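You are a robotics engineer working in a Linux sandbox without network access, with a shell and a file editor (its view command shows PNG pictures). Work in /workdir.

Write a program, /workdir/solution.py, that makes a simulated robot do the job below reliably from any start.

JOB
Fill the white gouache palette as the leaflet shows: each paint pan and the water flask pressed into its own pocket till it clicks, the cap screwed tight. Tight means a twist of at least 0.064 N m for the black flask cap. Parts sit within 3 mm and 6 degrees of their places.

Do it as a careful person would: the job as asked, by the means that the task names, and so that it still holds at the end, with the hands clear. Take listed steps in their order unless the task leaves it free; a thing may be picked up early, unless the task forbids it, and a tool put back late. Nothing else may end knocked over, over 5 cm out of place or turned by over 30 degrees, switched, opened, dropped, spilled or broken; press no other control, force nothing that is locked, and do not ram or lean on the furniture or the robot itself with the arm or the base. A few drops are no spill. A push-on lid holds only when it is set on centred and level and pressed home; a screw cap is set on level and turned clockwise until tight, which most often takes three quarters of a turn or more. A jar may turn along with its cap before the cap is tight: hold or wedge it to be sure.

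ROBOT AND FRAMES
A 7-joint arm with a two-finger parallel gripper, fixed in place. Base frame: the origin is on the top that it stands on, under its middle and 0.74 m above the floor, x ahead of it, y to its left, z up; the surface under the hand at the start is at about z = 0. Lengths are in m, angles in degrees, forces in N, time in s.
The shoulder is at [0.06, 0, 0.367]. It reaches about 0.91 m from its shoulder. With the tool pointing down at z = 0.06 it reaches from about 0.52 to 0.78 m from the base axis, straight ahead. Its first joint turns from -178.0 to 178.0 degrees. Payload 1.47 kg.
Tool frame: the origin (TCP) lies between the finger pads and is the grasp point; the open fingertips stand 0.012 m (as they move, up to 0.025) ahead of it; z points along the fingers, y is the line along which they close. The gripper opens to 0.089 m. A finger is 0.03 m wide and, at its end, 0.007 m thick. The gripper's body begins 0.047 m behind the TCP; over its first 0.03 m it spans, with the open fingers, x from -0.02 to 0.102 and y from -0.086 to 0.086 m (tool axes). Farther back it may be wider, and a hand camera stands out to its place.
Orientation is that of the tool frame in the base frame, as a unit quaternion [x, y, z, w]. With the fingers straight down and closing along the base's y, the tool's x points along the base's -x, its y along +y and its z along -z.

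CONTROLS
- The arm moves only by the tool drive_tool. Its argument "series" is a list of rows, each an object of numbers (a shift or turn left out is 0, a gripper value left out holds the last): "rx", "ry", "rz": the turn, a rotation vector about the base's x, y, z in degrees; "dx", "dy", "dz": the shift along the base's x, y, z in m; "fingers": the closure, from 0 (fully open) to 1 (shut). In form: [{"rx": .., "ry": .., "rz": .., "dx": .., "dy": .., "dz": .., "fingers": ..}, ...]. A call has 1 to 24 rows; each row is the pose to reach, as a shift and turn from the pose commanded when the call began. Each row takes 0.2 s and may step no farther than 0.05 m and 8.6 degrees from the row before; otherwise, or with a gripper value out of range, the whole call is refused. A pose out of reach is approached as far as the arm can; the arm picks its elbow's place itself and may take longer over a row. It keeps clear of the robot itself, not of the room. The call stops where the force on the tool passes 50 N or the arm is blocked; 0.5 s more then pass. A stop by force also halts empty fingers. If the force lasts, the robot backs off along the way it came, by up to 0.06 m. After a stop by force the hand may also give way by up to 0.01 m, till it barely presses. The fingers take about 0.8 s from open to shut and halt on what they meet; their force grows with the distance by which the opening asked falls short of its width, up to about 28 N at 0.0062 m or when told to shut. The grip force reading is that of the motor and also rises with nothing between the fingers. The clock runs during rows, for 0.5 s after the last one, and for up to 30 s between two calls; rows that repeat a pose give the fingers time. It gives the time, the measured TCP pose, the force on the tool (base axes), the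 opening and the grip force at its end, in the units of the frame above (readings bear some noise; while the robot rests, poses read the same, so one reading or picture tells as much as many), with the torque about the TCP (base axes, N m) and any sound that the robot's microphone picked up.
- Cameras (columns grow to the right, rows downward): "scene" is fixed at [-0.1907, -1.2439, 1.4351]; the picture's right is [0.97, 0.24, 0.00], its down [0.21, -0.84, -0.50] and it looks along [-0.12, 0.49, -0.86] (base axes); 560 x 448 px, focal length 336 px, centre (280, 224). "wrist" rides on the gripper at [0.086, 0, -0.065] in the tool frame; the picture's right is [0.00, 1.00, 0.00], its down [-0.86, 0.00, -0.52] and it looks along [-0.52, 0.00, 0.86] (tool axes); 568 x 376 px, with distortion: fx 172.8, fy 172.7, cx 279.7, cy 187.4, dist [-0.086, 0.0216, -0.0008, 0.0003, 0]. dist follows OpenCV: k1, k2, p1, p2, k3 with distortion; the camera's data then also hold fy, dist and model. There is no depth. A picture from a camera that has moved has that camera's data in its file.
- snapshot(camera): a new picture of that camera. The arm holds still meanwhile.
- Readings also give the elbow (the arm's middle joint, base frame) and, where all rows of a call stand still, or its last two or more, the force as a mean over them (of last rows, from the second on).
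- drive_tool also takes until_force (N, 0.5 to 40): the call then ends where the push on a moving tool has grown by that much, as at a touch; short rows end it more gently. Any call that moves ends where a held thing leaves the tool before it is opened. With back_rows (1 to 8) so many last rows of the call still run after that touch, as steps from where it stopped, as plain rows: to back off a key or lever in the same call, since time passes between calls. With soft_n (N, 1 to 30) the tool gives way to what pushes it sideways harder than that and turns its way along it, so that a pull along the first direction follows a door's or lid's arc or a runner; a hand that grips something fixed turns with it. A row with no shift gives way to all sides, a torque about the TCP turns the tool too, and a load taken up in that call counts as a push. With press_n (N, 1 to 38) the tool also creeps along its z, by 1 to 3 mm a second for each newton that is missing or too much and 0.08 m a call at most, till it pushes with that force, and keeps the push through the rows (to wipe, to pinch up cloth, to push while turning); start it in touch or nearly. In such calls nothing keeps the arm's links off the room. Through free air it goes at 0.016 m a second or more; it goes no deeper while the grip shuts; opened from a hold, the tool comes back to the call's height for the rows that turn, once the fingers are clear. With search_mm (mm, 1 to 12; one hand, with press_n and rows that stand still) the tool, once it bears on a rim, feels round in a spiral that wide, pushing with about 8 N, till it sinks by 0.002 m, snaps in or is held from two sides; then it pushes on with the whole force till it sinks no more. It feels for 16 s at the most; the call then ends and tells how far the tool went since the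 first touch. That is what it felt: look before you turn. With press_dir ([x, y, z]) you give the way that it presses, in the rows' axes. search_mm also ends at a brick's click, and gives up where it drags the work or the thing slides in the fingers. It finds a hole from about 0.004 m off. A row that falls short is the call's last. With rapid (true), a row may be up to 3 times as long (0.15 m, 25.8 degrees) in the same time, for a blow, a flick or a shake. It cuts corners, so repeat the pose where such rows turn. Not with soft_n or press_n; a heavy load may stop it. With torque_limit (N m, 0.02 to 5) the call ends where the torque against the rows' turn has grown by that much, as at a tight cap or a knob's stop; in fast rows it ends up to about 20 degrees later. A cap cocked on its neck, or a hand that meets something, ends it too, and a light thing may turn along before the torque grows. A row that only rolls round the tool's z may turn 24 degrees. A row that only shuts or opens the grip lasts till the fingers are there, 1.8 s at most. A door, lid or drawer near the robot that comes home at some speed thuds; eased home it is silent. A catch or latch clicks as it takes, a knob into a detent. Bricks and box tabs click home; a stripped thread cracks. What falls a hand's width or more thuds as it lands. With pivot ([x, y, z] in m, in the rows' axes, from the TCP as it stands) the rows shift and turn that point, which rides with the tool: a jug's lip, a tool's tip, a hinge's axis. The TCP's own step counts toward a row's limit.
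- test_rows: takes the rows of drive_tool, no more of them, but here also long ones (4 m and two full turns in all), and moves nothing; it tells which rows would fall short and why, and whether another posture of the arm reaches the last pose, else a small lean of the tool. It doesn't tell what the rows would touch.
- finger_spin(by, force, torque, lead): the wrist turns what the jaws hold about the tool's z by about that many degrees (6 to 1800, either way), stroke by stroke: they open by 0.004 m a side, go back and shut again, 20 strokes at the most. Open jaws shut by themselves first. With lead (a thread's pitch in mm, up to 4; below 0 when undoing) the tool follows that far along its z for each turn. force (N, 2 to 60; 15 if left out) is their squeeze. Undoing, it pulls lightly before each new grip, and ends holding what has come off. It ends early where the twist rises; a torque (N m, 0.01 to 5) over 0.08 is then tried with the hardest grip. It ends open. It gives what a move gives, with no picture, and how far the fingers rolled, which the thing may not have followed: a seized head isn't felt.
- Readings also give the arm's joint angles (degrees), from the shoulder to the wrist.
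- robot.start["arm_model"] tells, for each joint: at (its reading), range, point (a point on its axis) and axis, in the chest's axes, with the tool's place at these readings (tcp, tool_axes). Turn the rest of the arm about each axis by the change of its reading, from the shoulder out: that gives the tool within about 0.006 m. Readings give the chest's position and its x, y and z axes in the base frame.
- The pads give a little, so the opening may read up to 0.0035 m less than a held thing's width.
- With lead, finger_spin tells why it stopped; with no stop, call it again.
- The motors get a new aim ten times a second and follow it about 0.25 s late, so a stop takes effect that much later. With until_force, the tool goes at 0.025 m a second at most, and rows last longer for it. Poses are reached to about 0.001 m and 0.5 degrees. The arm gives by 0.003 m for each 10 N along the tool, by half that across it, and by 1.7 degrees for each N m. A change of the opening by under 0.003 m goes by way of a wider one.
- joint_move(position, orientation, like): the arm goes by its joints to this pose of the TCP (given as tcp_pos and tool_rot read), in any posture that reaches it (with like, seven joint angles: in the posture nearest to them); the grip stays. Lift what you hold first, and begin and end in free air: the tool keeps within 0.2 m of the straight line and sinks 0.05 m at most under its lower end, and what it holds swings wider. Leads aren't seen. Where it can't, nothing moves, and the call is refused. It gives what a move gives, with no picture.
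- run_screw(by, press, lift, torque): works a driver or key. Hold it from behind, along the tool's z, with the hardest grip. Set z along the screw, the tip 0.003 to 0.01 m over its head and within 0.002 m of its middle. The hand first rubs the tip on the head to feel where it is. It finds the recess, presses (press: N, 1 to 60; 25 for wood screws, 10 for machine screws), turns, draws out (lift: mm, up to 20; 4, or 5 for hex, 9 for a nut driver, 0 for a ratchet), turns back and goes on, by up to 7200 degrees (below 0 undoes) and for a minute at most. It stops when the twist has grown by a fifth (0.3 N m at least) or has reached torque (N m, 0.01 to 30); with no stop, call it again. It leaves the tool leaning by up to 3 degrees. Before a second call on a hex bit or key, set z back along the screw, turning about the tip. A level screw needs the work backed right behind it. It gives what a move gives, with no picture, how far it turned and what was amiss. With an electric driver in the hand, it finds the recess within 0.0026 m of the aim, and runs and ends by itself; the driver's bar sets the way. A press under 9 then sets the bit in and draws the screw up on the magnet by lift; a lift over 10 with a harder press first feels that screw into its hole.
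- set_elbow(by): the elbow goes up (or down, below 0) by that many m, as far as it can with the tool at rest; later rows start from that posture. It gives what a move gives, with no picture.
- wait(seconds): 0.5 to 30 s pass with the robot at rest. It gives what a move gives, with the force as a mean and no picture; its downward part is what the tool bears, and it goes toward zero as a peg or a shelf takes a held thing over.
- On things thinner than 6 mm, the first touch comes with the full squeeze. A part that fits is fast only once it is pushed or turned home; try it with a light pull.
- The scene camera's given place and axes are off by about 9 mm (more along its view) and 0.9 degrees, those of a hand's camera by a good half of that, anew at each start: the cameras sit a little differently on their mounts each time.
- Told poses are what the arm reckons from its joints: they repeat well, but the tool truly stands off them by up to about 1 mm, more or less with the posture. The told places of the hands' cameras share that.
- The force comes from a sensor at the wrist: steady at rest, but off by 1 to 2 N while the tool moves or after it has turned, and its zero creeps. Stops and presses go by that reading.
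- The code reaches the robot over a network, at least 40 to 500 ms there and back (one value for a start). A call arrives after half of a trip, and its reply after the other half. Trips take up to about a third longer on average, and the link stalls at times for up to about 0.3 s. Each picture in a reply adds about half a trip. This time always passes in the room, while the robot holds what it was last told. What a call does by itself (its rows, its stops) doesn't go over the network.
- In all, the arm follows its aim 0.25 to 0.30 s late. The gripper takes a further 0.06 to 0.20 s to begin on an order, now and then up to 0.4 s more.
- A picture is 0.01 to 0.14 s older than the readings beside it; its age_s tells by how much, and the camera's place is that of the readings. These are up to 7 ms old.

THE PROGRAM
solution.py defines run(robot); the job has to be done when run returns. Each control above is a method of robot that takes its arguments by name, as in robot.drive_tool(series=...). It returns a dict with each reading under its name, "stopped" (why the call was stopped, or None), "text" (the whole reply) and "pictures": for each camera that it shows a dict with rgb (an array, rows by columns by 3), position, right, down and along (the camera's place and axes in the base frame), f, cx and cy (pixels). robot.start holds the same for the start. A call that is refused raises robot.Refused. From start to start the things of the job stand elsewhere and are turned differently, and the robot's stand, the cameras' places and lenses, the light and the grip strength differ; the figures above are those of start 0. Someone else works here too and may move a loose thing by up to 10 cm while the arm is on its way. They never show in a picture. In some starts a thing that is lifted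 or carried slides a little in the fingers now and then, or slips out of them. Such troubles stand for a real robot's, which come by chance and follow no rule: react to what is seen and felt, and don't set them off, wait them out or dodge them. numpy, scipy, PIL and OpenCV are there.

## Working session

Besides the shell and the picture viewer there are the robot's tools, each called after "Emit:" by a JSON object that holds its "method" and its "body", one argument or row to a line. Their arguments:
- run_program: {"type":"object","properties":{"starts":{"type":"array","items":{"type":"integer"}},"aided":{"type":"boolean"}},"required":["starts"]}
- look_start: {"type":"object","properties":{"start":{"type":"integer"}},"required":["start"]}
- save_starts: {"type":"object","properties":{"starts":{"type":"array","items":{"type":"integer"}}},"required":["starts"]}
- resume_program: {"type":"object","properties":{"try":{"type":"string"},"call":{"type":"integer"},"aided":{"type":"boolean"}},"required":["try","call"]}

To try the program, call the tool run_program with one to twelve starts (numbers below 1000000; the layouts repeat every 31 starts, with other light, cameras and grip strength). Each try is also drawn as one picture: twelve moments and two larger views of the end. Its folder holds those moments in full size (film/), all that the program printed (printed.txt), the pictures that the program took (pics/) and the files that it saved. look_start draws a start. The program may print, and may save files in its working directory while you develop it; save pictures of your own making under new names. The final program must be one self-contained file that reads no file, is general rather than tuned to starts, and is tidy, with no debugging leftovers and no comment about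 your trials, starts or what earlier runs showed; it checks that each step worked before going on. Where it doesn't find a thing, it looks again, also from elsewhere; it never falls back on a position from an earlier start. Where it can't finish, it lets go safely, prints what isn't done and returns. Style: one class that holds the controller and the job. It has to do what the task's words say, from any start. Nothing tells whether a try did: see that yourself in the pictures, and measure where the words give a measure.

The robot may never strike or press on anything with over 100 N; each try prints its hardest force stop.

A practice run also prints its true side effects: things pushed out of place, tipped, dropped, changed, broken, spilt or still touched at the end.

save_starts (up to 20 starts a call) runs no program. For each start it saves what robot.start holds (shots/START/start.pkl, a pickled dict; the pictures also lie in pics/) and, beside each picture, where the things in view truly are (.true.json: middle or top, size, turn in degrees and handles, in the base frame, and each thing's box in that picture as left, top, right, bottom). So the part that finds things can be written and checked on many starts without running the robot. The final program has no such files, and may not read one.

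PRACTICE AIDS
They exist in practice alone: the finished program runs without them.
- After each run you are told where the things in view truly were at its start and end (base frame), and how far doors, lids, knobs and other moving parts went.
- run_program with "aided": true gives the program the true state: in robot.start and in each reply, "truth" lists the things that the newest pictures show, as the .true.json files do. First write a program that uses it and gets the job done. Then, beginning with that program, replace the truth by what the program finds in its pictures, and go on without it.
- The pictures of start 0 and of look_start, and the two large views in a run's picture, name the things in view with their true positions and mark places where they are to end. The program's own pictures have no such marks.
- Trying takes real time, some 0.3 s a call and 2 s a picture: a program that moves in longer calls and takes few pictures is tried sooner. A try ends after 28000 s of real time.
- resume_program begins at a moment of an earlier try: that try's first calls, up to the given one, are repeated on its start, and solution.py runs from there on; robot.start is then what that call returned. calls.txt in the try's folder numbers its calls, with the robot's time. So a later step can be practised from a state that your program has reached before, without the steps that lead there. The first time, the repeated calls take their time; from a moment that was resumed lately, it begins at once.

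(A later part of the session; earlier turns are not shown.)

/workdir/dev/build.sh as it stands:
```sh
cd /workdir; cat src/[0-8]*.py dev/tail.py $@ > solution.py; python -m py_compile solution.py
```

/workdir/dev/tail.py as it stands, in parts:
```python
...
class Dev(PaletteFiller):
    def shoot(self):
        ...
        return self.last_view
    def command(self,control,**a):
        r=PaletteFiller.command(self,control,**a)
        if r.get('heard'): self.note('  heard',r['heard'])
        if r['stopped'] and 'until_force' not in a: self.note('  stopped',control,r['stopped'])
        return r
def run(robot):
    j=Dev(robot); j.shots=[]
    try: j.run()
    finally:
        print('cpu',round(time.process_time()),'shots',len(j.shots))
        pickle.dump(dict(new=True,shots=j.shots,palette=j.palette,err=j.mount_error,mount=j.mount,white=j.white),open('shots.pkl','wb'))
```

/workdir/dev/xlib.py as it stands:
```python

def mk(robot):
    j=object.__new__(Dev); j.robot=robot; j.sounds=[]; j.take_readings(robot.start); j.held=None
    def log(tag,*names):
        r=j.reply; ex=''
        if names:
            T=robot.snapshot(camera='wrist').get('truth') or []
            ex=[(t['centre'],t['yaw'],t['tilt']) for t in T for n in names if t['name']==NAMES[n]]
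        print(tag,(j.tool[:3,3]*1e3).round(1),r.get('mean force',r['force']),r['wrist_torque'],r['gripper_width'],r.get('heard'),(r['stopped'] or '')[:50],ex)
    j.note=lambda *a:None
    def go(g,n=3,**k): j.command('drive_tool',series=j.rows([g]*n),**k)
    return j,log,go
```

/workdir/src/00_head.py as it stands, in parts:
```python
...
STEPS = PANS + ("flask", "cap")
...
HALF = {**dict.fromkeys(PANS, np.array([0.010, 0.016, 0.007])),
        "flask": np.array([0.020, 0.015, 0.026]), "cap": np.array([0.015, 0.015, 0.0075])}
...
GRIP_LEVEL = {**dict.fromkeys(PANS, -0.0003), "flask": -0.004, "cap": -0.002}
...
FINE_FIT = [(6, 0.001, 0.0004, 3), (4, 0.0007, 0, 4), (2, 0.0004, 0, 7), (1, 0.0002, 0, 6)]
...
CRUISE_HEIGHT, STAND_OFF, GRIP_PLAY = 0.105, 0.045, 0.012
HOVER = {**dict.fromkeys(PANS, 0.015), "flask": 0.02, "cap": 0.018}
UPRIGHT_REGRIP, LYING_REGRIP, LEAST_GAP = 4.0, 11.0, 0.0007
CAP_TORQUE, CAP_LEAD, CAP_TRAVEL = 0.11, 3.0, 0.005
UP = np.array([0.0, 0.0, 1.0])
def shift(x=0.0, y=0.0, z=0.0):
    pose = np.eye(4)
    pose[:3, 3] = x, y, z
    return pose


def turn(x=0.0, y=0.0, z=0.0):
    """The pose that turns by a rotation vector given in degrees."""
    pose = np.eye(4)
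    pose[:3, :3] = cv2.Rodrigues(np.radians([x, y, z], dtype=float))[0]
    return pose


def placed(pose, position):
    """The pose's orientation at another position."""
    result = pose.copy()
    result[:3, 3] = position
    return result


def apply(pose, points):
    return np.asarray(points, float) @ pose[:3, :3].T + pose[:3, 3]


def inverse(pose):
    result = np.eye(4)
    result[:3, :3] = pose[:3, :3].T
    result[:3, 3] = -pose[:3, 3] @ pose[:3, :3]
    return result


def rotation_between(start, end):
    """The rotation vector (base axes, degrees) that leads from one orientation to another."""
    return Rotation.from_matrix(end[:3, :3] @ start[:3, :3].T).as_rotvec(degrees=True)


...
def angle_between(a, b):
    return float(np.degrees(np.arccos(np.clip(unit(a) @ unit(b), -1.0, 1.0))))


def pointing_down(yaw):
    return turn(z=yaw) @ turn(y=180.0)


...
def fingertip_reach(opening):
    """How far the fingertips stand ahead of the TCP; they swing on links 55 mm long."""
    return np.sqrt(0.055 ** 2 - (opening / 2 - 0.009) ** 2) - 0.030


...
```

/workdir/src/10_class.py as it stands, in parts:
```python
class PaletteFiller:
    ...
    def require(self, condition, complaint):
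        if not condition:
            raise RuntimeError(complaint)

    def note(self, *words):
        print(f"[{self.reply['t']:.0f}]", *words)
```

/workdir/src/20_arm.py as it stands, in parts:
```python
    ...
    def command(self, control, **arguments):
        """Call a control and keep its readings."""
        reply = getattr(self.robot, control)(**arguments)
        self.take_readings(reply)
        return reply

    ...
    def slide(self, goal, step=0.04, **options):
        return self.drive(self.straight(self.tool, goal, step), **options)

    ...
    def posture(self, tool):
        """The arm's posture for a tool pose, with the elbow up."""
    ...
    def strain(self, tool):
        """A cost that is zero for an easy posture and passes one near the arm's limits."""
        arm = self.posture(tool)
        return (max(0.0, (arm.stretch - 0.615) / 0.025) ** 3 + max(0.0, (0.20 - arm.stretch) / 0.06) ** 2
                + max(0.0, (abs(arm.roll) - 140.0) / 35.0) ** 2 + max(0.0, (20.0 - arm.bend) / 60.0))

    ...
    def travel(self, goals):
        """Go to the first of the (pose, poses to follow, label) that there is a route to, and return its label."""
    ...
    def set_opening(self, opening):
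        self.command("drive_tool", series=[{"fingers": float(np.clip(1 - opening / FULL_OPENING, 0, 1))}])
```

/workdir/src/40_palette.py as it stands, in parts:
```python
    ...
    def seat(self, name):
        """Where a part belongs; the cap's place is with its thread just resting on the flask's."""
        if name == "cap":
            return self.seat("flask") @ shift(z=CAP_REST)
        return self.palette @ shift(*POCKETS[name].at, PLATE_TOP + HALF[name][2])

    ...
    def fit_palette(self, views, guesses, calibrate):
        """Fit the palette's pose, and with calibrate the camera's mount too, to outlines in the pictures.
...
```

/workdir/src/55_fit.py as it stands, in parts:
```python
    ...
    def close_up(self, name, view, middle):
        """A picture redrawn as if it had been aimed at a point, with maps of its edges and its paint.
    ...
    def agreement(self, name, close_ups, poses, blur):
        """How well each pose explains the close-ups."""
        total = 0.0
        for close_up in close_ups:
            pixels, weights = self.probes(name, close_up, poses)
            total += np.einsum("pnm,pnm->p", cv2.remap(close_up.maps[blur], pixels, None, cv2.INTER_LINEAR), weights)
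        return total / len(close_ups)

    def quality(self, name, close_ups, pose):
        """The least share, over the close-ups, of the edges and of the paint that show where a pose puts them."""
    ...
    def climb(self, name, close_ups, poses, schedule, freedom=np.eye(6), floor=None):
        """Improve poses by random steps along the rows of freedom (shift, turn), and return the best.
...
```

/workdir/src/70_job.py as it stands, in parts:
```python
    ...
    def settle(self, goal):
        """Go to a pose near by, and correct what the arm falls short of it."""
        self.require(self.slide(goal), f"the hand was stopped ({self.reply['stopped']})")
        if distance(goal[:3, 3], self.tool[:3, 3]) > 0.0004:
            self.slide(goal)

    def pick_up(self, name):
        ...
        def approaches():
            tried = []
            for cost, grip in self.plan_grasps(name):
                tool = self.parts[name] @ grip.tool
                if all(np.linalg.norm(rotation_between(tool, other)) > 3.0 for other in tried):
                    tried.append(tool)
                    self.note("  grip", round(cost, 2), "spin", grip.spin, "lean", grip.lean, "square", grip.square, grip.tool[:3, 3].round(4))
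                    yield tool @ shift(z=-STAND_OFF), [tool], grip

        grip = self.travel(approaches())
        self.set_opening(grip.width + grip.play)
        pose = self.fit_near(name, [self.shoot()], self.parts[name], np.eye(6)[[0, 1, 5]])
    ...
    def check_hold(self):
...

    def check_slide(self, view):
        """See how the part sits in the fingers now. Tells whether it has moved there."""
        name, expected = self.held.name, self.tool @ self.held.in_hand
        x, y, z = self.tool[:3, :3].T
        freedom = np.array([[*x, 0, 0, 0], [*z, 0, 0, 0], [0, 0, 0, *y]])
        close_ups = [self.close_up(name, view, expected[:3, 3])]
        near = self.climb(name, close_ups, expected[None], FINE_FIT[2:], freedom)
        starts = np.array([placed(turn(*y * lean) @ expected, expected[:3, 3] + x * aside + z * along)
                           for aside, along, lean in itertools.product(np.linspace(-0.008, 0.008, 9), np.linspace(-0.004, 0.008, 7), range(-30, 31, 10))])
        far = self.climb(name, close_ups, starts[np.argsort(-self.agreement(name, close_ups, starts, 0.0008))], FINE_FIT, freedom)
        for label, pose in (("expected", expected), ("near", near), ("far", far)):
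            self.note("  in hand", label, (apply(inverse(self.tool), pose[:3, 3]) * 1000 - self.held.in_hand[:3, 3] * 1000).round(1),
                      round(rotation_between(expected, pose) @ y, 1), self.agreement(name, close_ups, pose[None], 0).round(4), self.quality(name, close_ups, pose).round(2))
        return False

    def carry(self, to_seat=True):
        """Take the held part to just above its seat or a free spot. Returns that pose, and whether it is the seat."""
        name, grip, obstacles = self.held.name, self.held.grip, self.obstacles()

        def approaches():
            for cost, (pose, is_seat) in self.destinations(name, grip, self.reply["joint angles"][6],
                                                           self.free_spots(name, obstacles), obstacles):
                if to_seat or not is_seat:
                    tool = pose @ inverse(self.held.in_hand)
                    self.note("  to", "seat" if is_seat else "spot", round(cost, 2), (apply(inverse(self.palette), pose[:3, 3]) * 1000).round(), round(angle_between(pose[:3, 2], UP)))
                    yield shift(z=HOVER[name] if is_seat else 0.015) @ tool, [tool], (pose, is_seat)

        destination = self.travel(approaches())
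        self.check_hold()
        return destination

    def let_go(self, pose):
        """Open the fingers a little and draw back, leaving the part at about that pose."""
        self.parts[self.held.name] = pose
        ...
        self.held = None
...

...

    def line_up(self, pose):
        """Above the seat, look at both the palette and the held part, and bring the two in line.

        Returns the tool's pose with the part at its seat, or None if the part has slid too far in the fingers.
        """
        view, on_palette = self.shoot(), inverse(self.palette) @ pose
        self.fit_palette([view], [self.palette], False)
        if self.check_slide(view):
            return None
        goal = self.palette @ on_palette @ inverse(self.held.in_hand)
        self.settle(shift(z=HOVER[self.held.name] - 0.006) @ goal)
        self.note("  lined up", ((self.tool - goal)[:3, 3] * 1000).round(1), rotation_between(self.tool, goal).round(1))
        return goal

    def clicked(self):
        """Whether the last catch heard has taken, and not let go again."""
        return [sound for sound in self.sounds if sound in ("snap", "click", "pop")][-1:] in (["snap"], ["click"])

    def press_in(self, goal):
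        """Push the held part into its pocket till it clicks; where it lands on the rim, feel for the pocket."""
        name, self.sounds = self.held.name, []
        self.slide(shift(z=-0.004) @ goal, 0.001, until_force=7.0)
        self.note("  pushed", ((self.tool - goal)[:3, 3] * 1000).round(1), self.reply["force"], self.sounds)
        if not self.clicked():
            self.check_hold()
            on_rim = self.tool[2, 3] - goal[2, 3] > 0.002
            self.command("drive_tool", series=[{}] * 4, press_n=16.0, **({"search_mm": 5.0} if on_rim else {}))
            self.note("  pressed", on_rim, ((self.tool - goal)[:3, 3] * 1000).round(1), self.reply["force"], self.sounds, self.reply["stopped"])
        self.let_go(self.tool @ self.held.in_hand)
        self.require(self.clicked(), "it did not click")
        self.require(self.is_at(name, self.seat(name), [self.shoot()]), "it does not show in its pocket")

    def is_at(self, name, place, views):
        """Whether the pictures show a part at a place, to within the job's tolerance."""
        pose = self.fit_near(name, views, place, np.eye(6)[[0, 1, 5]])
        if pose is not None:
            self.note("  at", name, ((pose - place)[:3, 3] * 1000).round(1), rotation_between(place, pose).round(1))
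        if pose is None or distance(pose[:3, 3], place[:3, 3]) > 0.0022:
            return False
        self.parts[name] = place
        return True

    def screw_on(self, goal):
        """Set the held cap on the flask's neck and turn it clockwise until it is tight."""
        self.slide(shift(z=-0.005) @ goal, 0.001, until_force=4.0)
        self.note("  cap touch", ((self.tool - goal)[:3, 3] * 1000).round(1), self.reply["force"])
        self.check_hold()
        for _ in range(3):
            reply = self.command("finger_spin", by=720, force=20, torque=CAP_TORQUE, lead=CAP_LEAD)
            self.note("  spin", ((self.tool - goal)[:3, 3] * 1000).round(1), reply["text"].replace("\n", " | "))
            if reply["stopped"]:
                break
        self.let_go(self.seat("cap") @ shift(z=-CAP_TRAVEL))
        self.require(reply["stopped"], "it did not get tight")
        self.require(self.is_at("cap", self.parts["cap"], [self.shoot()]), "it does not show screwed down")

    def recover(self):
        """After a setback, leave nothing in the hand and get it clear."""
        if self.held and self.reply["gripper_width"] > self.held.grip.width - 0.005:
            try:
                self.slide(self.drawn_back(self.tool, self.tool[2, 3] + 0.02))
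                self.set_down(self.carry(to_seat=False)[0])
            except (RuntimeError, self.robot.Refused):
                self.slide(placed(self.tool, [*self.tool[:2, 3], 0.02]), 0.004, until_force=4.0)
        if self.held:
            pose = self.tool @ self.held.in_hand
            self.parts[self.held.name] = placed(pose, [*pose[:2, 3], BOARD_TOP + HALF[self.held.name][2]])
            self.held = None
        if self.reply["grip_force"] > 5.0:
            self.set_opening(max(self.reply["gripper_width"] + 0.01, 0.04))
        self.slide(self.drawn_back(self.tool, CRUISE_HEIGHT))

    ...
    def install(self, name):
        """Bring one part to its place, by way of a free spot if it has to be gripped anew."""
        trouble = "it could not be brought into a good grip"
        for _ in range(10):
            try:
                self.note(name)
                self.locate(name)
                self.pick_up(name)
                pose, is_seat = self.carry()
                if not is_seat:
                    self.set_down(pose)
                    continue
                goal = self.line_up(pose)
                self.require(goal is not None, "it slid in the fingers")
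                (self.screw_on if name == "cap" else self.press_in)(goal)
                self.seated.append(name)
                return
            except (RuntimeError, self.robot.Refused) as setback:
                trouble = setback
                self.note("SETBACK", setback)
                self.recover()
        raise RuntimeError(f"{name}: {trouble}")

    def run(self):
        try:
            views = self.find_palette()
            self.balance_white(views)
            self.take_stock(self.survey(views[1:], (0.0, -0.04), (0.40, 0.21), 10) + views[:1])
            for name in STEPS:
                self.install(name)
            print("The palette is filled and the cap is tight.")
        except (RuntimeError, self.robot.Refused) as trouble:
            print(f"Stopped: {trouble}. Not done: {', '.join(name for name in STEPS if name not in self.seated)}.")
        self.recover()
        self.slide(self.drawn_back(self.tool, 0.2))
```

Emit:
{"method": "resume_program", "body": {
  "try": "012_start0",
  "call": 377,
  "aided": true
}}

```text
start 0: the program ran to its end; ended at 571 s after 81 calls; force stops 0; side effects: flask cap is still touched; picture: runs/020_start0/film.png
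truly, at the start (base frame, m): yellow paint pan middle [0.321, -0.153, 0.016], turned 95.0 degrees; orange paint pan middle [0.332, -0.656, 0.016], turned 58.0 degrees; red paint pan middle [0.286, -0.303, 0.016], turned -20.0 degrees; blue paint pan middle [0.405, -0.184, 0.016], turned 121.0 degrees; green paint pan middle [0.239, -0.71, 0.016], turned 14.0 degrees; brown paint pan middle [0.279, -0.109, 0.007], turned 11.0 degrees; water flask middle [0.232, -0.565, 0.035], turned -4.0 degrees; black flask cap middle [0.238, -0.655, 0.017], turned 166.0 degrees; white gouache palette middle [0.33, -0.46, 0.02], turned -90.0 degrees; gouache work board middle [0.33, -0.46, 0.008], turned -90.0 degrees; gouache set leaflet middle [0.576, -0.419, 0.133], turned -89.0 degrees
truly, at the end (base frame, m): yellow paint pan middle [0.309, -0.36, 0.026], turned 90.0 degrees; orange paint pan middle [0.309, -0.387, 0.026], turned 89.0 degrees; red paint pan middle [0.309, -0.414, 0.026], turned -89.0 degrees; blue paint pan middle [0.309, -0.441, 0.026], turned 90.0 degrees; green paint pan middle [0.309, -0.468, 0.026], turned -90.0 degrees; brown paint pan middle [0.309, -0.495, 0.026], turned 90.0 degrees; water flask middle [0.331, -0.552, 0.045], turned -90.0 degrees; black flask cap middle [0.331, -0.552, 0.072], turned 175.0 degrees; white gouache palette middle [0.331, -0.46, 0.02], turned -90.0 degrees; gouache work board middle [0.33, -0.46, 0.008], turned -90.0 degrees; gouache set leaflet middle [0.576, -0.419, 0.133], turned -89.0 degrees
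touch [ 331.4 -551.8   96.4] [0.7, -0.2, 0.1] [-0.01, 0.07, 0.01] 0.0296 pop stopped in row 4: the force on the tool changed by 
== resnap ['snap'] [ 331.4 -551.7  102.1] [0.0, -0.3, -0.3] [0.04, 0.0, 0.0] 0.0367 None  
grip moving [ 331.2 -552.    97. ] [-0.4, 1.1, 3.5] [0.12, 0.06, 0.0] 0.0296 pop  
== resnap ['snap'] [ 330.8 -551.4  101. ] [0.2, 0.3, -0.1] [-0.04, 0.04, 0.0] 0.0367 None  
grip moving [ 330.8 -552.    96.6] [-0.5, 1.3, 3.4] [0.07, 0.05, 0.0] 0.0296 pop  
== resnap ['snap'] [ 330.7 -551.2  101. ] [0.1, -0.1, 0.3] [0.01, 0.02, -0.01] 0.0367 None  
grip moving [ 330.8 -551.5   96.3] [-0.2, -0.1, 3.3] [0.06, 0.05, 0.0] 0.0296 pop  
== resnap ['snap'] [ 330.3 -551.3  100.7] [0.3, 0.1, -0.2] [-0.02, 0.06, 0.0] 0.0367 None  
grip moving [ 330.6 -551.8   96. ] [-0.3, 1.0, 3.1] [0.08, 0.07, -0.01] 0.0296 pop  
== resnap ['snap'] [ 331.  -551.3  101.2] [0.1, 0.1, -0.3] [-0.01, 0.02, 0.0] 0.0367 None  
grip moving [ 331.  -551.9   96.7] [-0.5, 0.9, 3.1] [0.14, 0.06, 0.0] 0.0296 pop  
== resnap ['snap'] [ 331.1 -552.2  101.7] [0.5, -0.4, -0.2] [0.07, 0.08, -0.01] 0.0367 None  
grip moving [ 331.5 -552.    97.1] [-0.5, 1.7, 4.8] [0.16, 0.07, -0.01] 0.0296 pop  
== resnap ['snap'] [ 331.4 -551.6  100.6] [0.2, 0.0, -0.5] [0.01, 0.04, 0.0] 0.0367 None  
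grip moving [ 331.1 -551.8   96.2] [-0.4, 0.8, 3.6] [0.11, 0.06, 0.0] 0.0296 pop  
== resnap ['snap'] [ 330.8 -552.1  101.7] [-0.1, -0.3, -0.2] [0.06, 0.0, 0.0] 0.0367 None  
grip moving [ 331.1 -552.4   97.7] [-0.1, 0.9, 3.0] [0.07, 0.09, 0.0] 0.0296 pop
```

```bash
cd /workdir && cat > dev/x1.py <<'EOF'

def run(robot):
    j,log,go=mk(robot)
    p0=j.tool.copy()
    j.slide(shift(z=-0.017)@p0,0.005,until_force=4.0); log('touch')
    g=placed(pointing_down(0),[0.3308,-0.5515,0.0963])
    if abs(rotation_between(j.tool,g)[2])>90: g=g@turn(z=180)
    def resnap():
        j.sounds=[]
        j.set_opening(0.055)
        j.slide(g); j.slide(shift(z=-0.028)@g)
        j.set_opening(0); j.command('drive_tool',series=[{}]*4,press_n=7.0)
        j.set_opening(0.055); j.slide(g); log(f'== resnap {j.sounds}')
    def popped(): return 'pop' in (j.reply.get('heard') or '')
    resnap(); j.set_opening(0.036)
    for y in np.arange(0.002,0.009,0.0007):
        go(shift(y=y)@g); log(f'push {y:.4f}')
        if popped() or abs(j.reply['force'][1])>9: break
    resnap(); j.slide(shift(z=0.02)@g); j.set_opening(0.012)
    for z in np.arange(0.0095,0.001,-0.001):
        go(shift(z=z)@g); log(f'top {z:.4f}')
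        if popped() or abs(j.reply['force'][2])>15: break
    j.slide(shift(z=0.02)@g)
    for k in range(4):
        resnap(); j.set_opening(0.036)
        for w in (0.0315,0.0285,0.025,0.0):
            j.set_opening(w); log(f'w {w} {j.reply["grip_force"]}')
            if popped(): break
EOF
sh dev/build.sh dev/xlib.py dev/x1.py
```

```text
(no output)
```

Emit:
{"method": "resume_program", "body": {
  "try": "012_start0",
  "call": 377,
  "aided": true
}}

```text
start 0: the program ran to its end; ended at 548 s after 67 calls; force stops 0; side effects: flask cap is still touched; picture: runs/021_start0/film.png
truly, at the start (base frame, m): yellow paint pan middle [0.321, -0.153, 0.016], turned 95.0 degrees; orange paint pan middle [0.332, -0.656, 0.016], turned 58.0 degrees; red paint pan middle [0.286, -0.303, 0.016], turned -20.0 degrees; blue paint pan middle [0.405, -0.184, 0.016], turned 121.0 degrees; green paint pan middle [0.239, -0.71, 0.016], turned 14.0 degrees; brown paint pan middle [0.279, -0.109, 0.007], turned 11.0 degrees; water flask middle [0.232, -0.565, 0.035], turned -4.0 degrees; black flask cap middle [0.238, -0.655, 0.017], turned 166.0 degrees; white gouache palette middle [0.33, -0.46, 0.02], turned -90.0 degrees; gouache work board middle [0.33, -0.46, 0.008], turned -90.0 degrees; gouache set leaflet middle [0.576, -0.419, 0.133], turned -89.0 degrees
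truly, at the end (base frame, m): yellow paint pan middle [0.308, -0.36, 0.026], turned 90.0 degrees; orange paint pan middle [0.309, -0.387, 0.026], turned 90.0 degrees; red paint pan middle [0.309, -0.414, 0.026], turned -89.0 degrees; blue paint pan middle [0.309, -0.441, 0.026], turned 90.0 degrees; green paint pan middle [0.309, -0.468, 0.026], turned -90.0 degrees; brown paint pan middle [0.309, -0.495, 0.026], turned 90.0 degrees; water flask middle [0.331, -0.551, 0.045], turned -90.0 degrees; black flask cap middle [0.331, -0.551, 0.072], turned 175.0 degrees; white gouache palette middle [0.331, -0.46, 0.02], turned -90.0 degrees; gouache work board middle [0.33, -0.46, 0.008], turned -90.0 degrees; gouache set leaflet middle [0.576, -0.419, 0.133], turned -89.0 degrees
touch [ 331.4 -551.8   96.4] [0.7, -0.2, 0.1] [-0.01, 0.07, 0.01] 0.0296 pop stopped in row 4: the force on the tool changed by 
== resnap ['snap'] [ 330.  -550.9   92.1] [0.2, -0.1, 0.0] [0.01, 0.04, 0.0] 0.055 None  
push 0.0020 [ 330.6 -549.4   96. ] [-0.05, -0.18, -0.22] [0.04, 0.0, 0.0] 0.0359 None  
push 0.0027 [ 330.7 -549.5   95.9] [0.15, -0.07, -0.15] [0.02, 0.03, 0.0] 0.0359 None  
push 0.0034 [ 331.4 -547.6   97.1] [0.24, -0.12, -0.16] [-0.03, 0.04, 0.0] 0.0359 pop  
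== resnap ['snap'] [ 330.5 -550.9   92.3] [0.3, 0.0, 0.0] [0.0, 0.05, 0.0] 0.055 None  
top 0.0095 [ 330.7 -551.5  105.2] [0.13, 0.04, -0.25] [-0.03, 0.01, 0.0] 0.0117 None  
top 0.0085 [ 330.7 -551.5  105.3] [0.23, 0.0, 0.0] [0.02, 0.03, 0.0] 0.0117 None  
top 0.0075 [ 330.6 -551.9  104.2] [0.01, 0.0, 1.58] [0.0, 0.07, 0.0] 0.0117 pop  
== resnap ['snap'] [ 331.5 -551.5   92.8] [0.3, 0.0, -0.1] [0.01, 0.05, 0.0] 0.055 None  
w 0.0315 0.0 [ 331.3 -551.3   92.4] [0.11, -0.08, -0.16] [0.04, 0.03, 0.0] 0.032 None  
w 0.0285 0.8 [ 331.3 -551.4   92.4] [0.11, -0.18, -0.19] [0.05, 0.0, 0.0] 0.0296 None  
w 0.025 17.6 [ 331.3 -551.4   92.4] [0.11, -0.09, -0.14] [0.05, 0.03, 0.0] 0.0296 pop  
== resnap ['snap'] [ 330.4 -550.8   92.4] [0.2, -0.1, -0.1] [0.01, 0.04, -0.01] 0.055 None  
w 0.0315 0.1 [ 330.3 -550.8   92.3] [0.2, 0.07, -0.19] [-0.01, 0.03, 0.0] 0.032 None  
w 0.0285 1.0 [ 330.3 -551.    92.5] [0.27, -0.23, 0.03] [0.0, 0.05, 0.0] 0.0296 pop  
== resnap ['snap'] [ 331.1 -550.9   91.8] [0.3, 0.0, -0.2] [0.0, 0.06, 0.0] 0.055 None  
w 0.0315 0.1 [ 331.1 -550.6   91.3] [0.06, 0.03, -0.31] [0.0, 0.02, 0.0] 0.032 None  
w 0.0285 0.9 [ 331.1 -550.7   91.5] [0.04, -0.11, -0.06] [-0.02, 0.05, 0.0] 0.0296 pop  
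== resnap ['snap'] [ 330.8 -550.7   92.3] [0.3, 0.1, -0.2] [-0.01, 0.06, 0.0] 0.055 None  
w 0.0315 0.0 [ 331.1 -551.5   92.4] [0.26, 0.04, 0.05] [0.01, 0.03, 0.0] 0.0316 None  
w 0.0285 1.4 [ 331.1 -551.7   92.5] [0.33, -0.38, -0.03] [-0.01, 0.03, 0.0] 0.0296 None  
w 0.025 18.2 [ 330.9 -551.    92.5] [0.35, -1.0, 0.0] [-0.02, 0.03, 0.0] 0.0296 pop
```

```bash
cd /workdir && head -16 runs/021_start0/printed.txt | cut -c1-200
```

```text
touch [ 331.4 -551.8   96.4] [0.7, -0.2, 0.1] [-0.01, 0.07, 0.01] 0.0296 pop stopped in row 4: the force on the tool changed by 
== resnap ['snap'] [ 330.  -550.9   92.1] [0.2, -0.1, 0.0] [0.01, 0.04, 0.0] 0.055 None  
push 0.0020 [ 330.6 -549.4   96. ] [-0.05, -0.18, -0.22] [0.04, 0.0, 0.0] 0.0359 None  
push 0.0027 [ 330.7 -549.5   95.9] [0.15, -0.07, -0.15] [0.02, 0.03, 0.0] 0.0359 None  
push 0.0034 [ 331.4 -547.6   97.1] [0.24, -0.12, -0.16] [-0.03, 0.04, 0.0] 0.0359 pop  
== resnap ['snap'] [ 330.5 -550.9   92.3] [0.3, 0.0, 0.0] [0.0, 0.05, 0.0] 0.055 None  
top 0.0095 [ 330.7 -551.5  105.2] [0.13, 0.04, -0.25] [-0.03, 0.01, 0.0] 0.0117 None  
top 0.0085 [ 330.7 -551.5  105.3] [0.23, 0.0, 0.0] [0.02, 0.03, 0.0] 0.0117 None  
top 0.0075 [ 330.6 -551.9  104.2] [0.01, 0.0, 1.58] [0.0, 0.07, 0.0] 0.0117 pop  
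== resnap ['snap'] [ 331.5 -551.5   92.8] [0.3, 0.0, -0.1] [0.01, 0.05, 0.0] 0.055 None  
w 0.0315 0.0 [ 331.3 -551.3   92.4] [0.11, -0.08, -0.16] [0.04, 0.03, 0.0] 0.032 None  
w 0.0285 0.8 [ 331.3 -551.4   92.4] [0.11, -0.18, -0.19] [0.05, 0.0, 0.0] 0.0296 None  
w 0.025 17.6 [ 331.3 -551.4   92.4] [0.11, -0.09, -0.14] [0.05, 0.03, 0.0] 0.0296 pop  
== resnap ['snap'] [ 330.4 -550.8   92.4] [0.2, -0.1, -0.1] [0.01, 0.04, -0.01] 0.055 None  
w 0.0315 0.1 [ 330.3 -550.8   92.3] [0.2, 0.07, -0.19] [-0.01, 0.03, 0.0] 0.032 None  
w 0.0285 1.0 [ 330.3 -551.    92.5] [0.27, -0.23, 0.03] [0.0, 0.05, 0.0] 0.0296 pop  
```

```bash
cd /workdir && cat > dev/x1.py <<'EOF'

def run(robot):
    j,log,go=mk(robot)
    p0=j.tool.copy()
    j.slide(shift(z=-0.017)@p0,0.005,until_force=4.0); log('touch')
    g=placed(pointing_down(0),[0.3308,-0.5515,0.0963])
    if abs(rotation_between(j.tool,g)[2])>90: g=g@turn(z=180)
    r=j.command('finger_spin',by=900,force=15,torque=0.11,lead=3.0); log('spin','cap','flask'); print(r['fingers rolled'])
    j.set_opening(0.055); j.slide(g); j.slide(shift(z=-0.028)@g); j.set_opening(0); log('grip')
    j.command('drive_tool',series=[{'dz':z} for z in [-0.003]*3+[0.003]*3+[-0.003]*3+[0.003]*3+[-0.003]*3]); log('multi'); print(repr(j.reply.get('heard')),j.reply['text'][-200:])
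    j.set_opening(0.055); log('open'); j.slide(shift(z=-0.005)@g); j.slide(shift(z=-0.005)@g); j.set_opening(0); log('grip tight cap')
    j.set_opening(0.04); log('open'); j.slide(shift(z=0.02)@g)
    # a pan
    q=placed(g@turn(z=90),[0.3087,-0.494,0.11]); 
    if abs(j.posture(q).roll)>150: q=q@turn(z=180)
    j.slide(placed(j.tool,q[:3,3])); j.slide(q); j.set_opening(0.044); j.slide(placed(q,[0.3087,-0.494,0.0508])); j.slide(placed(q,[0.3087,-0.494,0.0508]))
    for k in range(6):
        j.set_opening(0); log('grip pan')
        j.command('drive_tool',series=[{}]*3,press_n=6.0); log('press')
        j.set_opening(0.042); log('open','brown'); j.slide(placed(q,[0.3087,-0.494,0.0508]));j.slide(placed(q,[0.3087,-0.494,0.0508]))
    j.set_opening(0); j.slide(shift(z=0.002)@j.tool); log('lift'); j.set_opening(0.042); log('open','brown')
    j.slide(placed(q,[0.3087,-0.494,0.066])); j.set_opening(0.004); j.command('drive_tool',series=[{}]*3,press_n=8.0); log('top press')
    j.slide(placed(q,[0.3087,-0.494,0.08])); log('up','brown')
EOF
sh dev/build.sh dev/xlib.py dev/x1.py
```

```text
(no output)
```

Emit:
{"method": "resume_program", "body": {
  "try": "012_start0",
  "call": 377,
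  "aided": true
}}

```text
start 0: the program ran to its end; ended at 592 s after 64 calls; force stops 0; side effects: none; picture: runs/022_start0/film.png
truly, at the start (base frame, m): yellow paint pan middle [0.321, -0.153, 0.016], turned 95.0 degrees; orange paint pan middle [0.332, -0.656, 0.016], turned 58.0 degrees; red paint pan middle [0.286, -0.303, 0.016], turned -20.0 degrees; blue paint pan middle [0.405, -0.184, 0.016], turned 121.0 degrees; green paint pan middle [0.239, -0.71, 0.016], turned 14.0 degrees; brown paint pan middle [0.279, -0.109, 0.007], turned 11.0 degrees; water flask middle [0.232, -0.565, 0.035], turned -4.0 degrees; black flask cap middle [0.238, -0.655, 0.017], turned 166.0 degrees; white gouache palette middle [0.33, -0.46, 0.02], turned -90.0 degrees; gouache work board middle [0.33, -0.46, 0.008], turned -90.0 degrees; gouache set leaflet middle [0.576, -0.419, 0.133], turned -89.0 degrees
truly, at the end (base frame, m): yellow paint pan middle [0.309, -0.36, 0.026], turned 90.0 degrees; orange paint pan middle [0.309, -0.387, 0.026], turned 89.0 degrees; red paint pan middle [0.309, -0.414, 0.026], turned -90.0 degrees; blue paint pan middle [0.309, -0.441, 0.026], turned 90.0 degrees; green paint pan middle [0.309, -0.468, 0.026], turned -91.0 degrees; brown paint pan middle [0.309, -0.495, 0.026], turned 90.0 degrees; water flask middle [0.331, -0.552, 0.045], turned -90.0 degrees; black flask cap middle [0.331, -0.552, 0.067], turned 179.0 degrees; white gouache palette middle [0.331, -0.46, 0.02], turned -90.0 degrees; gouache work board middle [0.33, -0.46, 0.008], turned -90.0 degrees; gouache set leaflet middle [0.576, -0.419, 0.133], turned -89.0 degrees
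s allow a turn about the tool's z of: [90.0, -320.0]
chest position: [-0.0, -0.0, 0.3668]
chest axes: [[1.0, 0.0, 0.0], [0.0, 1.0, 0.0], [0.0, 0.0, 1.0]]
heard: snap
open [ 331.2 -551.7   65.7] [0.08, 0.24, 0.07] [0.0, 0.03, 0.0] 0.055 None  
grip tight cap [ 331.1 -551.9   90.9] [0.02, -0.1, -0.27] [0.04, 0.0, -0.01] 0.0296 pop  
open [ 331.  -551.9   91.9] [0.12, -0.05, -0.28] [0.05, 0.03, 0.0] 0.0406 None  
grip pan [ 307.7 -493.7   51.2] [1.08, -0.59, 0.41] [0.03, 0.2, -0.02] 0.032 None  
press [ 307.8 -493.8   51.2] [-0.89, 2.54, 6.62] [0.1, 0.26, -0.02] 0.032 None  
open [ 307.8 -493.8   51.1] [1.32, -0.31, 0.48] [0.05, 0.22, -0.03] 0.0421 None  [([0.308, -0.495, 0.026], 90.0, 0)]
grip pan [ 307.9 -493.4   49.9] [-0.05, -0.26, 0.85] [0.09, 0.27, -0.03] 0.032 None  
press [ 308.  -493.4   49.9] [-1.8, 1.65, 5.26] [0.15, 0.32, -0.03] 0.032 None  
open [ 308.  -493.4   49.9] [1.31, -0.53, 0.33] [0.05, 0.24, -0.03] 0.0421 None  [([0.308, -0.495, 0.026], 90.0, 0)]
grip pan [ 308.1 -493.6   51. ] [1.59, -0.16, 0.61] [0.01, 0.22, -0.03] 0.032 None  
press [ 308.1 -493.7   50.9] [0.27, 2.86, 6.52] [0.16, 0.25, -0.03] 0.032 None  
open [ 308.1 -493.7   50.9] [1.6, -0.21, 0.57] [0.03, 0.23, -0.03] 0.0421 None  [([0.308, -0.495, 0.026], 90.0, 0)]
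grip pan [ 308.2 -493.5   50.4] [1.08, 0.63, 0.59] [-0.01, 0.22, -0.05] 0.032 None  
press [ 308.3 -493.6   50.4] [-0.9, 5.48, 6.19] [0.12, 0.31, -0.01] 0.032 None  
open [ 308.6 -494.    50.1] [1.48, -0.18, 1.02] [0.04, 0.23, -0.02] 0.0421 pop  [([0.309, -0.495, 0.027], 90.0, 0)]
grip pan [ 308.7 -494.    50.4] [1.29, -0.32, 0.71] [0.08, 0.25, -0.03] 0.032 None  
press [ 308.4 -493.9   49.2] [0.08, 1.43, 4.18] [0.11, 0.42, -0.01] 0.032 snap  
open [ 308.4 -493.9   49.1] [1.55, -0.36, 0.68] [0.04, 0.22, -0.03] 0.0421 None  [([0.309, -0.495, 0.026], 90.0, 0)]
grip pan [ 308.4 -494.5   50.4] [0.79, 0.63, 1.26] [0.05, 0.23, -0.02] 0.032 None  
press [ 308.4 -494.5   50.4] [0.05, 2.42, 5.0] [0.14, 0.27, -0.02] 0.032 None  
open [ 308.4 -494.5   50.3] [1.55, -0.42, 0.53] [0.1, 0.24, -0.03] 0.0421 None  [([0.309, -0.495, 0.026], 90.0, 0)]
lift [ 308.8 -493.    52.8] [1.7, -0.3, 0.5] [0.05, 0.23, -0.03] 0.032 None  
open [ 308.8 -493.    52.6] [1.72, -0.33, 0.46] [0.07, 0.21, -0.02] 0.0421 None  [([0.309, -0.495, 0.027], 90.0, 0)]
top press [ 309.2 -494.7   58. ] [1.47, -0.38, 1.39] [0.04, 0.24, -0.02] 0.0039 snap  
up [ 308.8 -493.5   77.9] [1.6, -0.6, 0.8] [0.1, 0.23, -0.02] 0.0039 None  [([0.309, -0.495, 0.026], 90.0, 0)]
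```

```bash
cd /workdir && head -18 runs/022_start0/printed.txt | cut -c1-220
```

```text
touch [ 331.4 -551.8   96.4] [0.7, -0.2, 0.1] [-0.01, 0.07, 0.01] 0.0296 pop stopped in row 4: the force on the tool changed by 
spin [ 329.5 -551.5   92.6] [1.07, -0.12, 0.19] [0.02, 0.14, -0.02] 0.0449 None the twist at the wrist rose to the torque asked fo [([0.33, -0.551, 0.046], -90.0, 0), ([0.33, -0.551, 0.068], 178.0, 0)]
709.0
grip [ 331.3 -552.2   68.6] [0.07, 0.25, 0.03] [-0.03, 0.02, 0.0] 0.0402 None  
multi [ 331.2 -551.7   65.8] [0.04, 0.82, 0.83] [0.11, 0.03, 0.01] 0.0402 snap  
'snap' ow: [0.2349, -0.1958, 0.5061]
joints allow a turn about the tool's z of: [90.0, -320.0]
chest position: [-0.0, -0.0, 0.3668]
chest axes: [[1.0, 0.0, 0.0], [0.0, 1.0, 0.0], [0.0, 0.0, 1.0]]
heard: snap
open [ 331.2 -551.7   65.7] [0.08, 0.24, 0.07] [0.0, 0.03, 0.0] 0.055 None  
grip tight cap [ 331.1 -551.9   90.9] [0.02, -0.1, -0.27] [0.04, 0.0, -0.01] 0.0296 pop  
open [ 331.  -551.9   91.9] [0.12, -0.05, -0.28] [0.05, 0.03, 0.0] 0.0406 None  
grip pan [ 307.7 -493.7   51.2] [1.08, -0.59, 0.41] [0.03, 0.2, -0.02] 0.032 None  
press [ 307.8 -493.8   51.2] [-0.89, 2.54, 6.62] [0.1, 0.26, -0.02] 0.032 None  
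open [ 307.8 -493.8   51.1] [1.32, -0.31, 0.48] [0.05, 0.22, -0.03] 0.0421 None  [([0.308, -0.495, 0.026], 90.0, 0)]
grip pan [ 307.9 -493.4   49.9] [-0.05, -0.26, 0.85] [0.09, 0.27, -0.03] 0.032 None  
press [ 308.  -493.4   49.9] [-1.8, 1.65, 5.26] [0.15, 0.32, -0.03] 0.032 None  
```

```bash
cd /workdir && cat > dev/x1.py <<'EOF'

def run(robot):
    j,log,go=mk(robot)
    p0=j.tool.copy()
    j.slide(shift(z=0.03)@p0); j.slide(shift(x=-0.1,z=0.03)@p0); j.slide(placed(p0,[0.231,-0.551,0.05])); j.set_opening(0.044); j.slide(shift(z=0.06)@j.tool)
    g=placed(pointing_down(0),[0.3308,-0.5515,0.0963])
    if abs(rotation_between(j.tool,g)[2])>90: g=g@turn(z=180)
    q=placed(g@turn(z=90),[0.3087,-0.494,0.11]); 
    if abs(j.posture(q).roll)>150: q=q@turn(z=180)
    j.slide(placed(j.tool,q[:3,3])); j.slide(q); j.slide(placed(q,[0.3087,-0.494,0.0508])); j.slide(placed(q,[0.3087,-0.494,0.0508]))
    j.set_opening(0); log('grip pan')
    def seq(tag,zs):
        j.command('drive_tool',series=[{'dz':z/1000} for z in zs for _ in range(3)]); log(tag); print(repr(j.reply.get('heard')))
    seq('up',[2.5]); seq('down up',[-4,0]); seq('down',[-4]); seq('up down',[4,0]); seq('up',[4]); seq('down up down up',[-4,0,-4,0]); seq('down',[-4])
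    j.set_opening(0.042); log('open')
    for k in range(6):
        j.slide(placed(q,[0.3087,-0.494+0.027*k,0.068])); j.set_opening(0.004); log('above')
        j.slide(shift(z=-0.014)@j.tool,0.002,until_force=5.0); log('top press')
        j.slide(shift(z=0.01)@j.tool); log('up')
EOF
sh dev/build.sh dev/xlib.py dev/x1.py
```

```text
(no output)
```

Emit:
{"method": "resume_program", "body": {
  "try": "012_start0",
  "call": 377,
  "aided": true
}}

```text
start 0: the program ran to its end; ended at 520 s after 42 calls; force stops 0; side effects: none; picture: runs/023_start0/film.png
truly, at the start (base frame, m): yellow paint pan middle [0.321, -0.153, 0.016], turned 95.0 degrees; orange paint pan middle [0.332, -0.656, 0.016], turned 58.0 degrees; red paint pan middle [0.286, -0.303, 0.016], turned -20.0 degrees; blue paint pan middle [0.405, -0.184, 0.016], turned 121.0 degrees; green paint pan middle [0.239, -0.71, 0.016], turned 14.0 degrees; brown paint pan middle [0.279, -0.109, 0.007], turned 11.0 degrees; water flask middle [0.232, -0.565, 0.035], turned -4.0 degrees; black flask cap middle [0.238, -0.655, 0.017], turned 166.0 degrees; white gouache palette middle [0.33, -0.46, 0.02], turned -90.0 degrees; gouache work board middle [0.33, -0.46, 0.008], turned -90.0 degrees; gouache set leaflet middle [0.576, -0.419, 0.133], turned -89.0 degrees
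truly, at the end (base frame, m): yellow paint pan middle [0.309, -0.359, 0.026], turned 90.0 degrees; orange paint pan middle [0.309, -0.386, 0.026], turned 89.0 degrees; red paint pan middle [0.309, -0.413, 0.026], turned -89.0 degrees; blue paint pan middle [0.309, -0.44, 0.026], turned 90.0 degrees; green paint pan middle [0.309, -0.467, 0.026], turned -90.0 degrees; brown paint pan middle [0.309, -0.494, 0.026], turned 90.0 degrees; water flask middle [0.331, -0.551, 0.045], turned -90.0 degrees; black flask cap middle [0.231, -0.55, 0.017], turned 176.0 degrees; white gouache palette middle [0.331, -0.459, 0.02], turned -90.0 degrees; gouache work board middle [0.33, -0.46, 0.008], turned -90.0 degrees; gouache set leaflet middle [0.576, -0.419, 0.133], turned -89.0 degrees; sample basket middle [0.47, 0.05, 0.03], turned -90.0 degrees; teal t-shirt middle [0.478, 0.054, 0.036], its own corners (two of the hem, then the upper outer ends) [[0.469, 0.072, 0.025], [0.463, 0.052, 0.005], [0.538, 0.035, 0.005], [0.373, 0.03, 0.012]], the middle of its top edge [0.474, -0.008, 0.005], 19% lying open
8.5 -494.2   50.9] [0.68, -0.32, 0.84] [0.05, 0.2, -0.04] 0.032 pop  
up [ 308.6 -494.2   52.9] [0.73, -0.54, 0.64] [0.08, 0.18, -0.04] 0.032 None  
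None
down up [ 308.8 -494.1   53.1] [0.4, -1.24, -1.01] [0.03, 0.25, -0.04] 0.032 None  
None
down [ 308.4 -494.1   50.7] [-0.89, 1.4, 4.77] [0.1, 0.26, -0.03] 0.032 snap  
'snap'
up down [ 308.4 -494.1   50.7] [0.32, 0.81, 3.49] [0.07, 0.26, -0.03] 0.032 None  
None
up [ 308.5 -494.2   53.2] [1.48, -0.33, 0.42] [0.04, 0.18, -0.03] 0.032 pop  
'pop'
down up down up [ 308.8 -494.1   53.5] [0.57, -1.17, -1.2] [0.02, 0.2, -0.03] 0.032 None  
None
down [ 308.6 -494.2   50.9] [-0.85, 1.33, 4.65] [0.11, 0.29, -0.03] 0.032 snap  
'snap'
open [ 308.5 -494.2   50.8] [1.35, -0.35, 0.84] [0.05, 0.19, -0.03] 0.0421 None  
above [ 309.3 -494.2   66.5] [1.55, -0.39, 0.68] [0.06, 0.21, -0.03] 0.0039 None  
top press [ 309.7 -494.3   57.7] [0.0, -0.2, 0.9] [-0.02, 0.02, 0.0] 0.0035 None stopped in row 7: the force on the tool changed by 
up [ 309.2 -493.4   66.7] [0.2, -0.1, -0.1] [0.01, 0.03, 0.0] 0.0039 None  
above [ 308.6 -467.7   68.7] [0.0, -0.05, 0.09] [0.02, 0.0, 0.0] 0.0039 None  
top press [ 308.4 -467.5   57.5] [-0.2, 0.0, 0.3] [0.0, -0.03, 0.01] 0.0 None stopped in row 7: the force on the tool changed by 
up [ 308.3 -467.5   67.4] [0.2, 0.1, 0.3] [-0.01, 0.04, 0.0] 0.0047 None  
above [ 309.1 -440.4   67.7] [-0.02, 0.08, 0.32] [-0.03, 0.01, 0.0] 0.0047 None  
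top press [ 309.4 -440.2   57.8] [0.0, -0.2, 0.4] [-0.03, 0.02, 0.0] 0.0043 None stopped in row 7: the force on the tool changed by 
up [ 309.  -439.4   67.2] [-0.1, 0.2, -0.1] [-0.01, -0.01, 0.0] 0.0047 None  
above [ 308.9 -413.7   68.7] [-0.12, -0.2, -0.2] [0.04, -0.04, 0.0] 0.0047 None  
top press [ 308.8 -413.7   57.6] [0.0, 0.3, 0.0] [-0.04, 0.01, 0.0] 0.0 None stopped in row 7: the force on the tool changed by 
up [ 308.6 -412.8   67.5] [0.0, 0.1, 0.0] [-0.02, 0.01, 0.0] 0.0039 None  
above [ 309.  -386.8   68.5] [0.12, 0.4, -0.13] [-0.05, -0.01, 0.0] 0.0039 None  
top press [ 308.8 -387.    57.6] [0.0, -0.1, 0.7] [0.0, 0.03, 0.0] 0.0039 None stopped in row 7: the force on the tool changed by 
up [ 308.5 -386.2   67.3] [0.2, 0.0, 0.0] [0.0, 0.03, 0.0] 0.0039 None  
above [ 308.6 -359.8   68.7] [-0.15, -0.18, 0.26] [0.04, 0.02, 0.0] 0.0039 None  
top press [ 309.2 -360.2   57.8] [0.0, 0.0, 0.2] [-0.02, 0.05, 0.0] 0.0039 None stopped in row 7: the force on the tool changed by 
up [ 308.7 -359.6   67.2] [0.2, -0.1, -0.1] [0.01, 0.03, -0.01] 0.0039 None
```

```bash
cd /workdir && head -6 runs/023_start0/printed.txt | cut -c1-220
```

```text
grip pan [ 308.5 -494.2   50.9] [0.68, -0.32, 0.84] [0.05, 0.2, -0.04] 0.032 pop  
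up [ 308.6 -494.2   52.9] [0.73, -0.54, 0.64] [0.08, 0.18, -0.04] 0.032 None  
None
down up [ 308.8 -494.1   53.1] [0.4, -1.24, -1.01] [0.03, 0.25, -0.04] 0.032 None  
None
down [ 308.4 -494.1   50.7] [-0.89, 1.4, 4.77] [0.1, 0.26, -0.03] 0.032 snap  
```

```bash
cd /workdir && python - <<'EOF'
p='src/70_job.py'; s=open(p).read()
a=s.index("    def check_slide(self"); b=s.index("    def carry(self")
s=s[:a]+'''    def check_slide(self, view):
        """See how far the held part has slid down or swung round between the fingers, and allow for it."""
        name, expected = self.held.name, self.tool @ self.held.in_hand
        _, across, along = self.tool[:3, :3].T
        close_ups = [self.close_up(name, view, expected[:3, 3])]
        starts = np.array([placed(turn(*across * swing) @ expected, expected[:3, 3] + along * slip)
                           for slip, swing in itertools.product(np.arange(-0.004, 0.012, 0.001), range(-30, 31, 5))])
        starts = starts[np.argsort(-self.agreement(name, close_ups, starts, 0.0008))]
        pose = self.climb(name, close_ups, starts, FINE_FIT, np.array([[*along, 0, 0, 0], [0, 0, 0, *across]]))
        swing = abs(rotation_between(expected, pose) @ across)
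        self.note("  in hand", ((pose - expected)[:3, 3] @ along * 1000).round(1), round(swing, 1), self.quality(name, close_ups, pose).round(2))
        if self.quality(name, close_ups, pose)[0] > 0.35:
            self.held.in_hand = inverse(self.tool) @ (pose if swing > 6.0 else placed(expected, pose[:3, 3]))
            self.held.grip.tool = inverse(self.held.in_hand)
            self.require(swing <= 6.0, "it swung round in the fingers")

'''+s[b:]
a=s.index("    def line_up(self"); b=s.index("    def is_at(self")
s=s[:a]+'''    def line_up(self, pose):
        """Above the seat, look at both the palette and the held part, and bring the two in line.

        Returns the pose that the tool will have with the part at its seat.
        """
        view, on_palette = self.shoot(), inverse(self.palette) @ pose
        self.require(self.fit_palette([view], [self.palette], False), "the palette is not where it was")
        self.check_slide(view)
        goal = self.palette @ on_palette @ inverse(self.held.in_hand)
        self.settle(shift(z=HOVER[self.held.name] - 0.006) @ goal)
        self.note("  lined up", ((self.tool - goal)[:3, 3] * 1000).round(1), rotation_between(self.tool, goal).round(1))
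        return goal

    def lower(self, goal, force, search_force):
        """Lower the held part to its seat with a force; where it lands on a rim, feel round for the way in."""
        self.slide(shift(z=-0.005) @ goal, 0.001, until_force=force)
        self.note("  lowered", ((self.tool - goal)[:3, 3] * 1000).round(1), self.reply["force"])
        self.check_hold()
        if self.tool[2, 3] - goal[2, 3] > 0.0025 and self.reply.get("heard") != "snap":
            self.command("drive_tool", series=[{}] * 4, press_n=search_force, search_mm=5.0)
            self.note("  searched", ((self.tool - goal)[:3, 3] * 1000).round(1), self.reply["force"], self.reply["stopped"])

    def press_in(self, goal):
        """Push the held part into its pocket, and see that it sits there."""
        name = self.held.name
        self.lower(goal, 7.0, 14.0)
        self.let_go(self.tool @ self.held.in_hand)
        self.require(self.is_at(name, self.seat(name), [self.shoot()]), "it does not show in its pocket")

    def press_again(self, name):
        """Press a seated pan down with the shut fingertips, or the flask by its sides, clear of its cap."""
        width, level = (2 * HALF[name][0], GRIP_LEVEL[name]) if name == "flask" else (0.0, HALF[name][2])
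        tools = [self.seat(name) @ turn(z=yaw) @ shift(z=level + fingertip_reach(width)) @ turn(y=180.0)
                 for yaw in range(90, 450, 180 if width else 90)]
        tools.sort(key=lambda tool: self.strain(tool) + abs(self.posture(tool).roll - self.reply["joint angles"][6]) / 300)
        tool = self.travel((tool @ shift(z=-STAND_OFF), [tool], tool) for tool in tools)
        self.set_opening(width + GRIP_PLAY if width else 0.003)
        self.settle(tool @ shift(z=0.0 if width else -0.008))
        if width:
            self.set_opening(0.0)
        self.slide(tool @ shift(z=0.006), 0.001, until_force=7.0)
        if width:
            self.set_opening(width + GRIP_PLAY)
        self.slide(tool @ shift(z=-STAND_OFF - 0.005))

    def secure(self):
        """Press seated parts home, the latest first, until as many catches have clicked and held as there are parts."""
        def missing():
            return len(clipped) - self.sounds.count("snap") + self.sounds.count("pop")

        clipped = [name for name in reversed(self.seated) if name != "cap"]
        for name in clipped:
            for attempt in range(4):
                heard = len(self.sounds)
                if missing() > 0:
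                    self.note("  pressing again", name)
                    self.press_again(name)
                if len(self.sounds) == heard and attempt > 0:
                    break
        self.require(missing() <= 0, "a part does not click home")

'''+s[b:]
a=s.index("    def screw_on(self"); b=s.index("    def recover(self")
s=s[:a]+'''    def screw_on(self, goal):
        """Set the held cap on the flask's neck and turn it clockwise until it is tight."""
        self.lower(goal, 4.0, 8.0)
        rolled, tight = 0.0, False
        for _ in range(4):
            if not tight and rolled < 2 * CAP_TURN:
                reply = self.command("finger_spin", by=CAP_TURN + 100, force=15, torque=CAP_TORQUE, lead=CAP_LEAD)
                rolled, tight = rolled + reply["fingers rolled"], "twist" in (reply["stopped"] or "")
                self.note("  spin", ((self.tool - goal)[:3, 3] * 1000).round(1), reply["fingers rolled"], reply["stopped"])
        self.let_go(self.seat("cap") @ shift(z=-CAP_TRAVEL))
        self.require(tight and rolled > 0.7 * CAP_TURN, "it did not get tight")
        self.require(self.is_at("cap", self.parts["cap"], [self.shoot()]), "it does not show screwed down")

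'''+s[b:]
s=s.replace('''                goal = self.line_up(pose)
                self.require(goal is not None, "it slid in the fingers")
                (self.screw_on if name == "cap" else self.press_in)(goal)
                self.seated.append(name)
                return''','''                (self.screw_on if name == "cap" else self.press_in)(self.line_up(pose))
                self.seated.append(name)
                return''')
s=s.replace('''                self.install(name)
''','''                self.install(name)
                self.secure()
''')
open(p,'w').write(s)
p='src/00_head.py'; s=open(p).read()
s=s.replace("CAP_TORQUE, CAP_LEAD, CAP_TRAVEL = 0.11, 3.0, 0.005","CAP_TORQUE, CAP_LEAD, CAP_TURN, CAP_TRAVEL = 0.11, 3.0, 680.0, 0.005")
open(p,'w').write(s)
p='src/70_job.py'; s=open(p).read()
s=s.replace('''                    self.note("  grip", round(cost, 2), "spin", grip.spin, "lean", grip.lean, "square", grip.square, grip.tool[:3, 3].round(4))
                    yield tool @ shift(z=-STAND_OFF), [tool], grip

        grip = self.travel(approaches())
''','''                    grip.cost = cost
                    yield tool @ shift(z=-STAND_OFF), [tool], grip

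        grip = self.travel(approaches())
        self.note("  grip", round(grip.cost, 2), "spin", grip.spin, "kind", np.round(grip.kind, 4).tolist(), "square", grip.square)
''')
s=s.replace('''                    self.note("  to", "seat" if is_seat else "spot", round(cost, 2), (apply(inverse(self.palette), pose[:3, 3]) * 1000).round(), round(angle_between(pose[:3, 2], UP)))
''','')
s=s.replace('''        destination = self.travel(approaches())
''','''        destination = self.travel(approaches())
        self.note("  to", "seat" if destination[1] else "spot", (apply(inverse(self.palette), destination[0][:3, 3]) * 1000).round(), round(angle_between(destination[0][:3, 2], UP)))
''')
open(p,'w').write(s)
EOF
sed -n 1,25p dev/tail.py >/dev/null; python - <<'EOF'
p='/workdir/dev/tail.py'; s=open(p).read()
s=s.replace("""    def command(self,control,**a):""","""    def note(self,*words):
        self.log.write(' '.join([f"[{self.reply['t']:.0f}]",*map(str,words)])+'\\n'); self.log.flush()
        if any(k in str(words[0]) for k in ('SETBACK','search','pressing','centring','refused','spin','no look')): print(f"[{self.reply['t']:.0f}]",STEPS[min(len(self.seated),7)],*[str(w)[:90] for w in words])
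    def command(self,control,**a):""")
s=s.replace("j=Dev(robot); j.shots=[]","j=Dev(robot); j.shots=[]; j.log=open('log.txt','w')")
s=s.replace("print('cpu',","print('catches',j.sounds.count('snap')-j.sounds.count('pop'),set(j.sounds),'cpu',")
open(p,'w').write(s)
EOF
sh dev/build.sh
```

```text
(no output)
```

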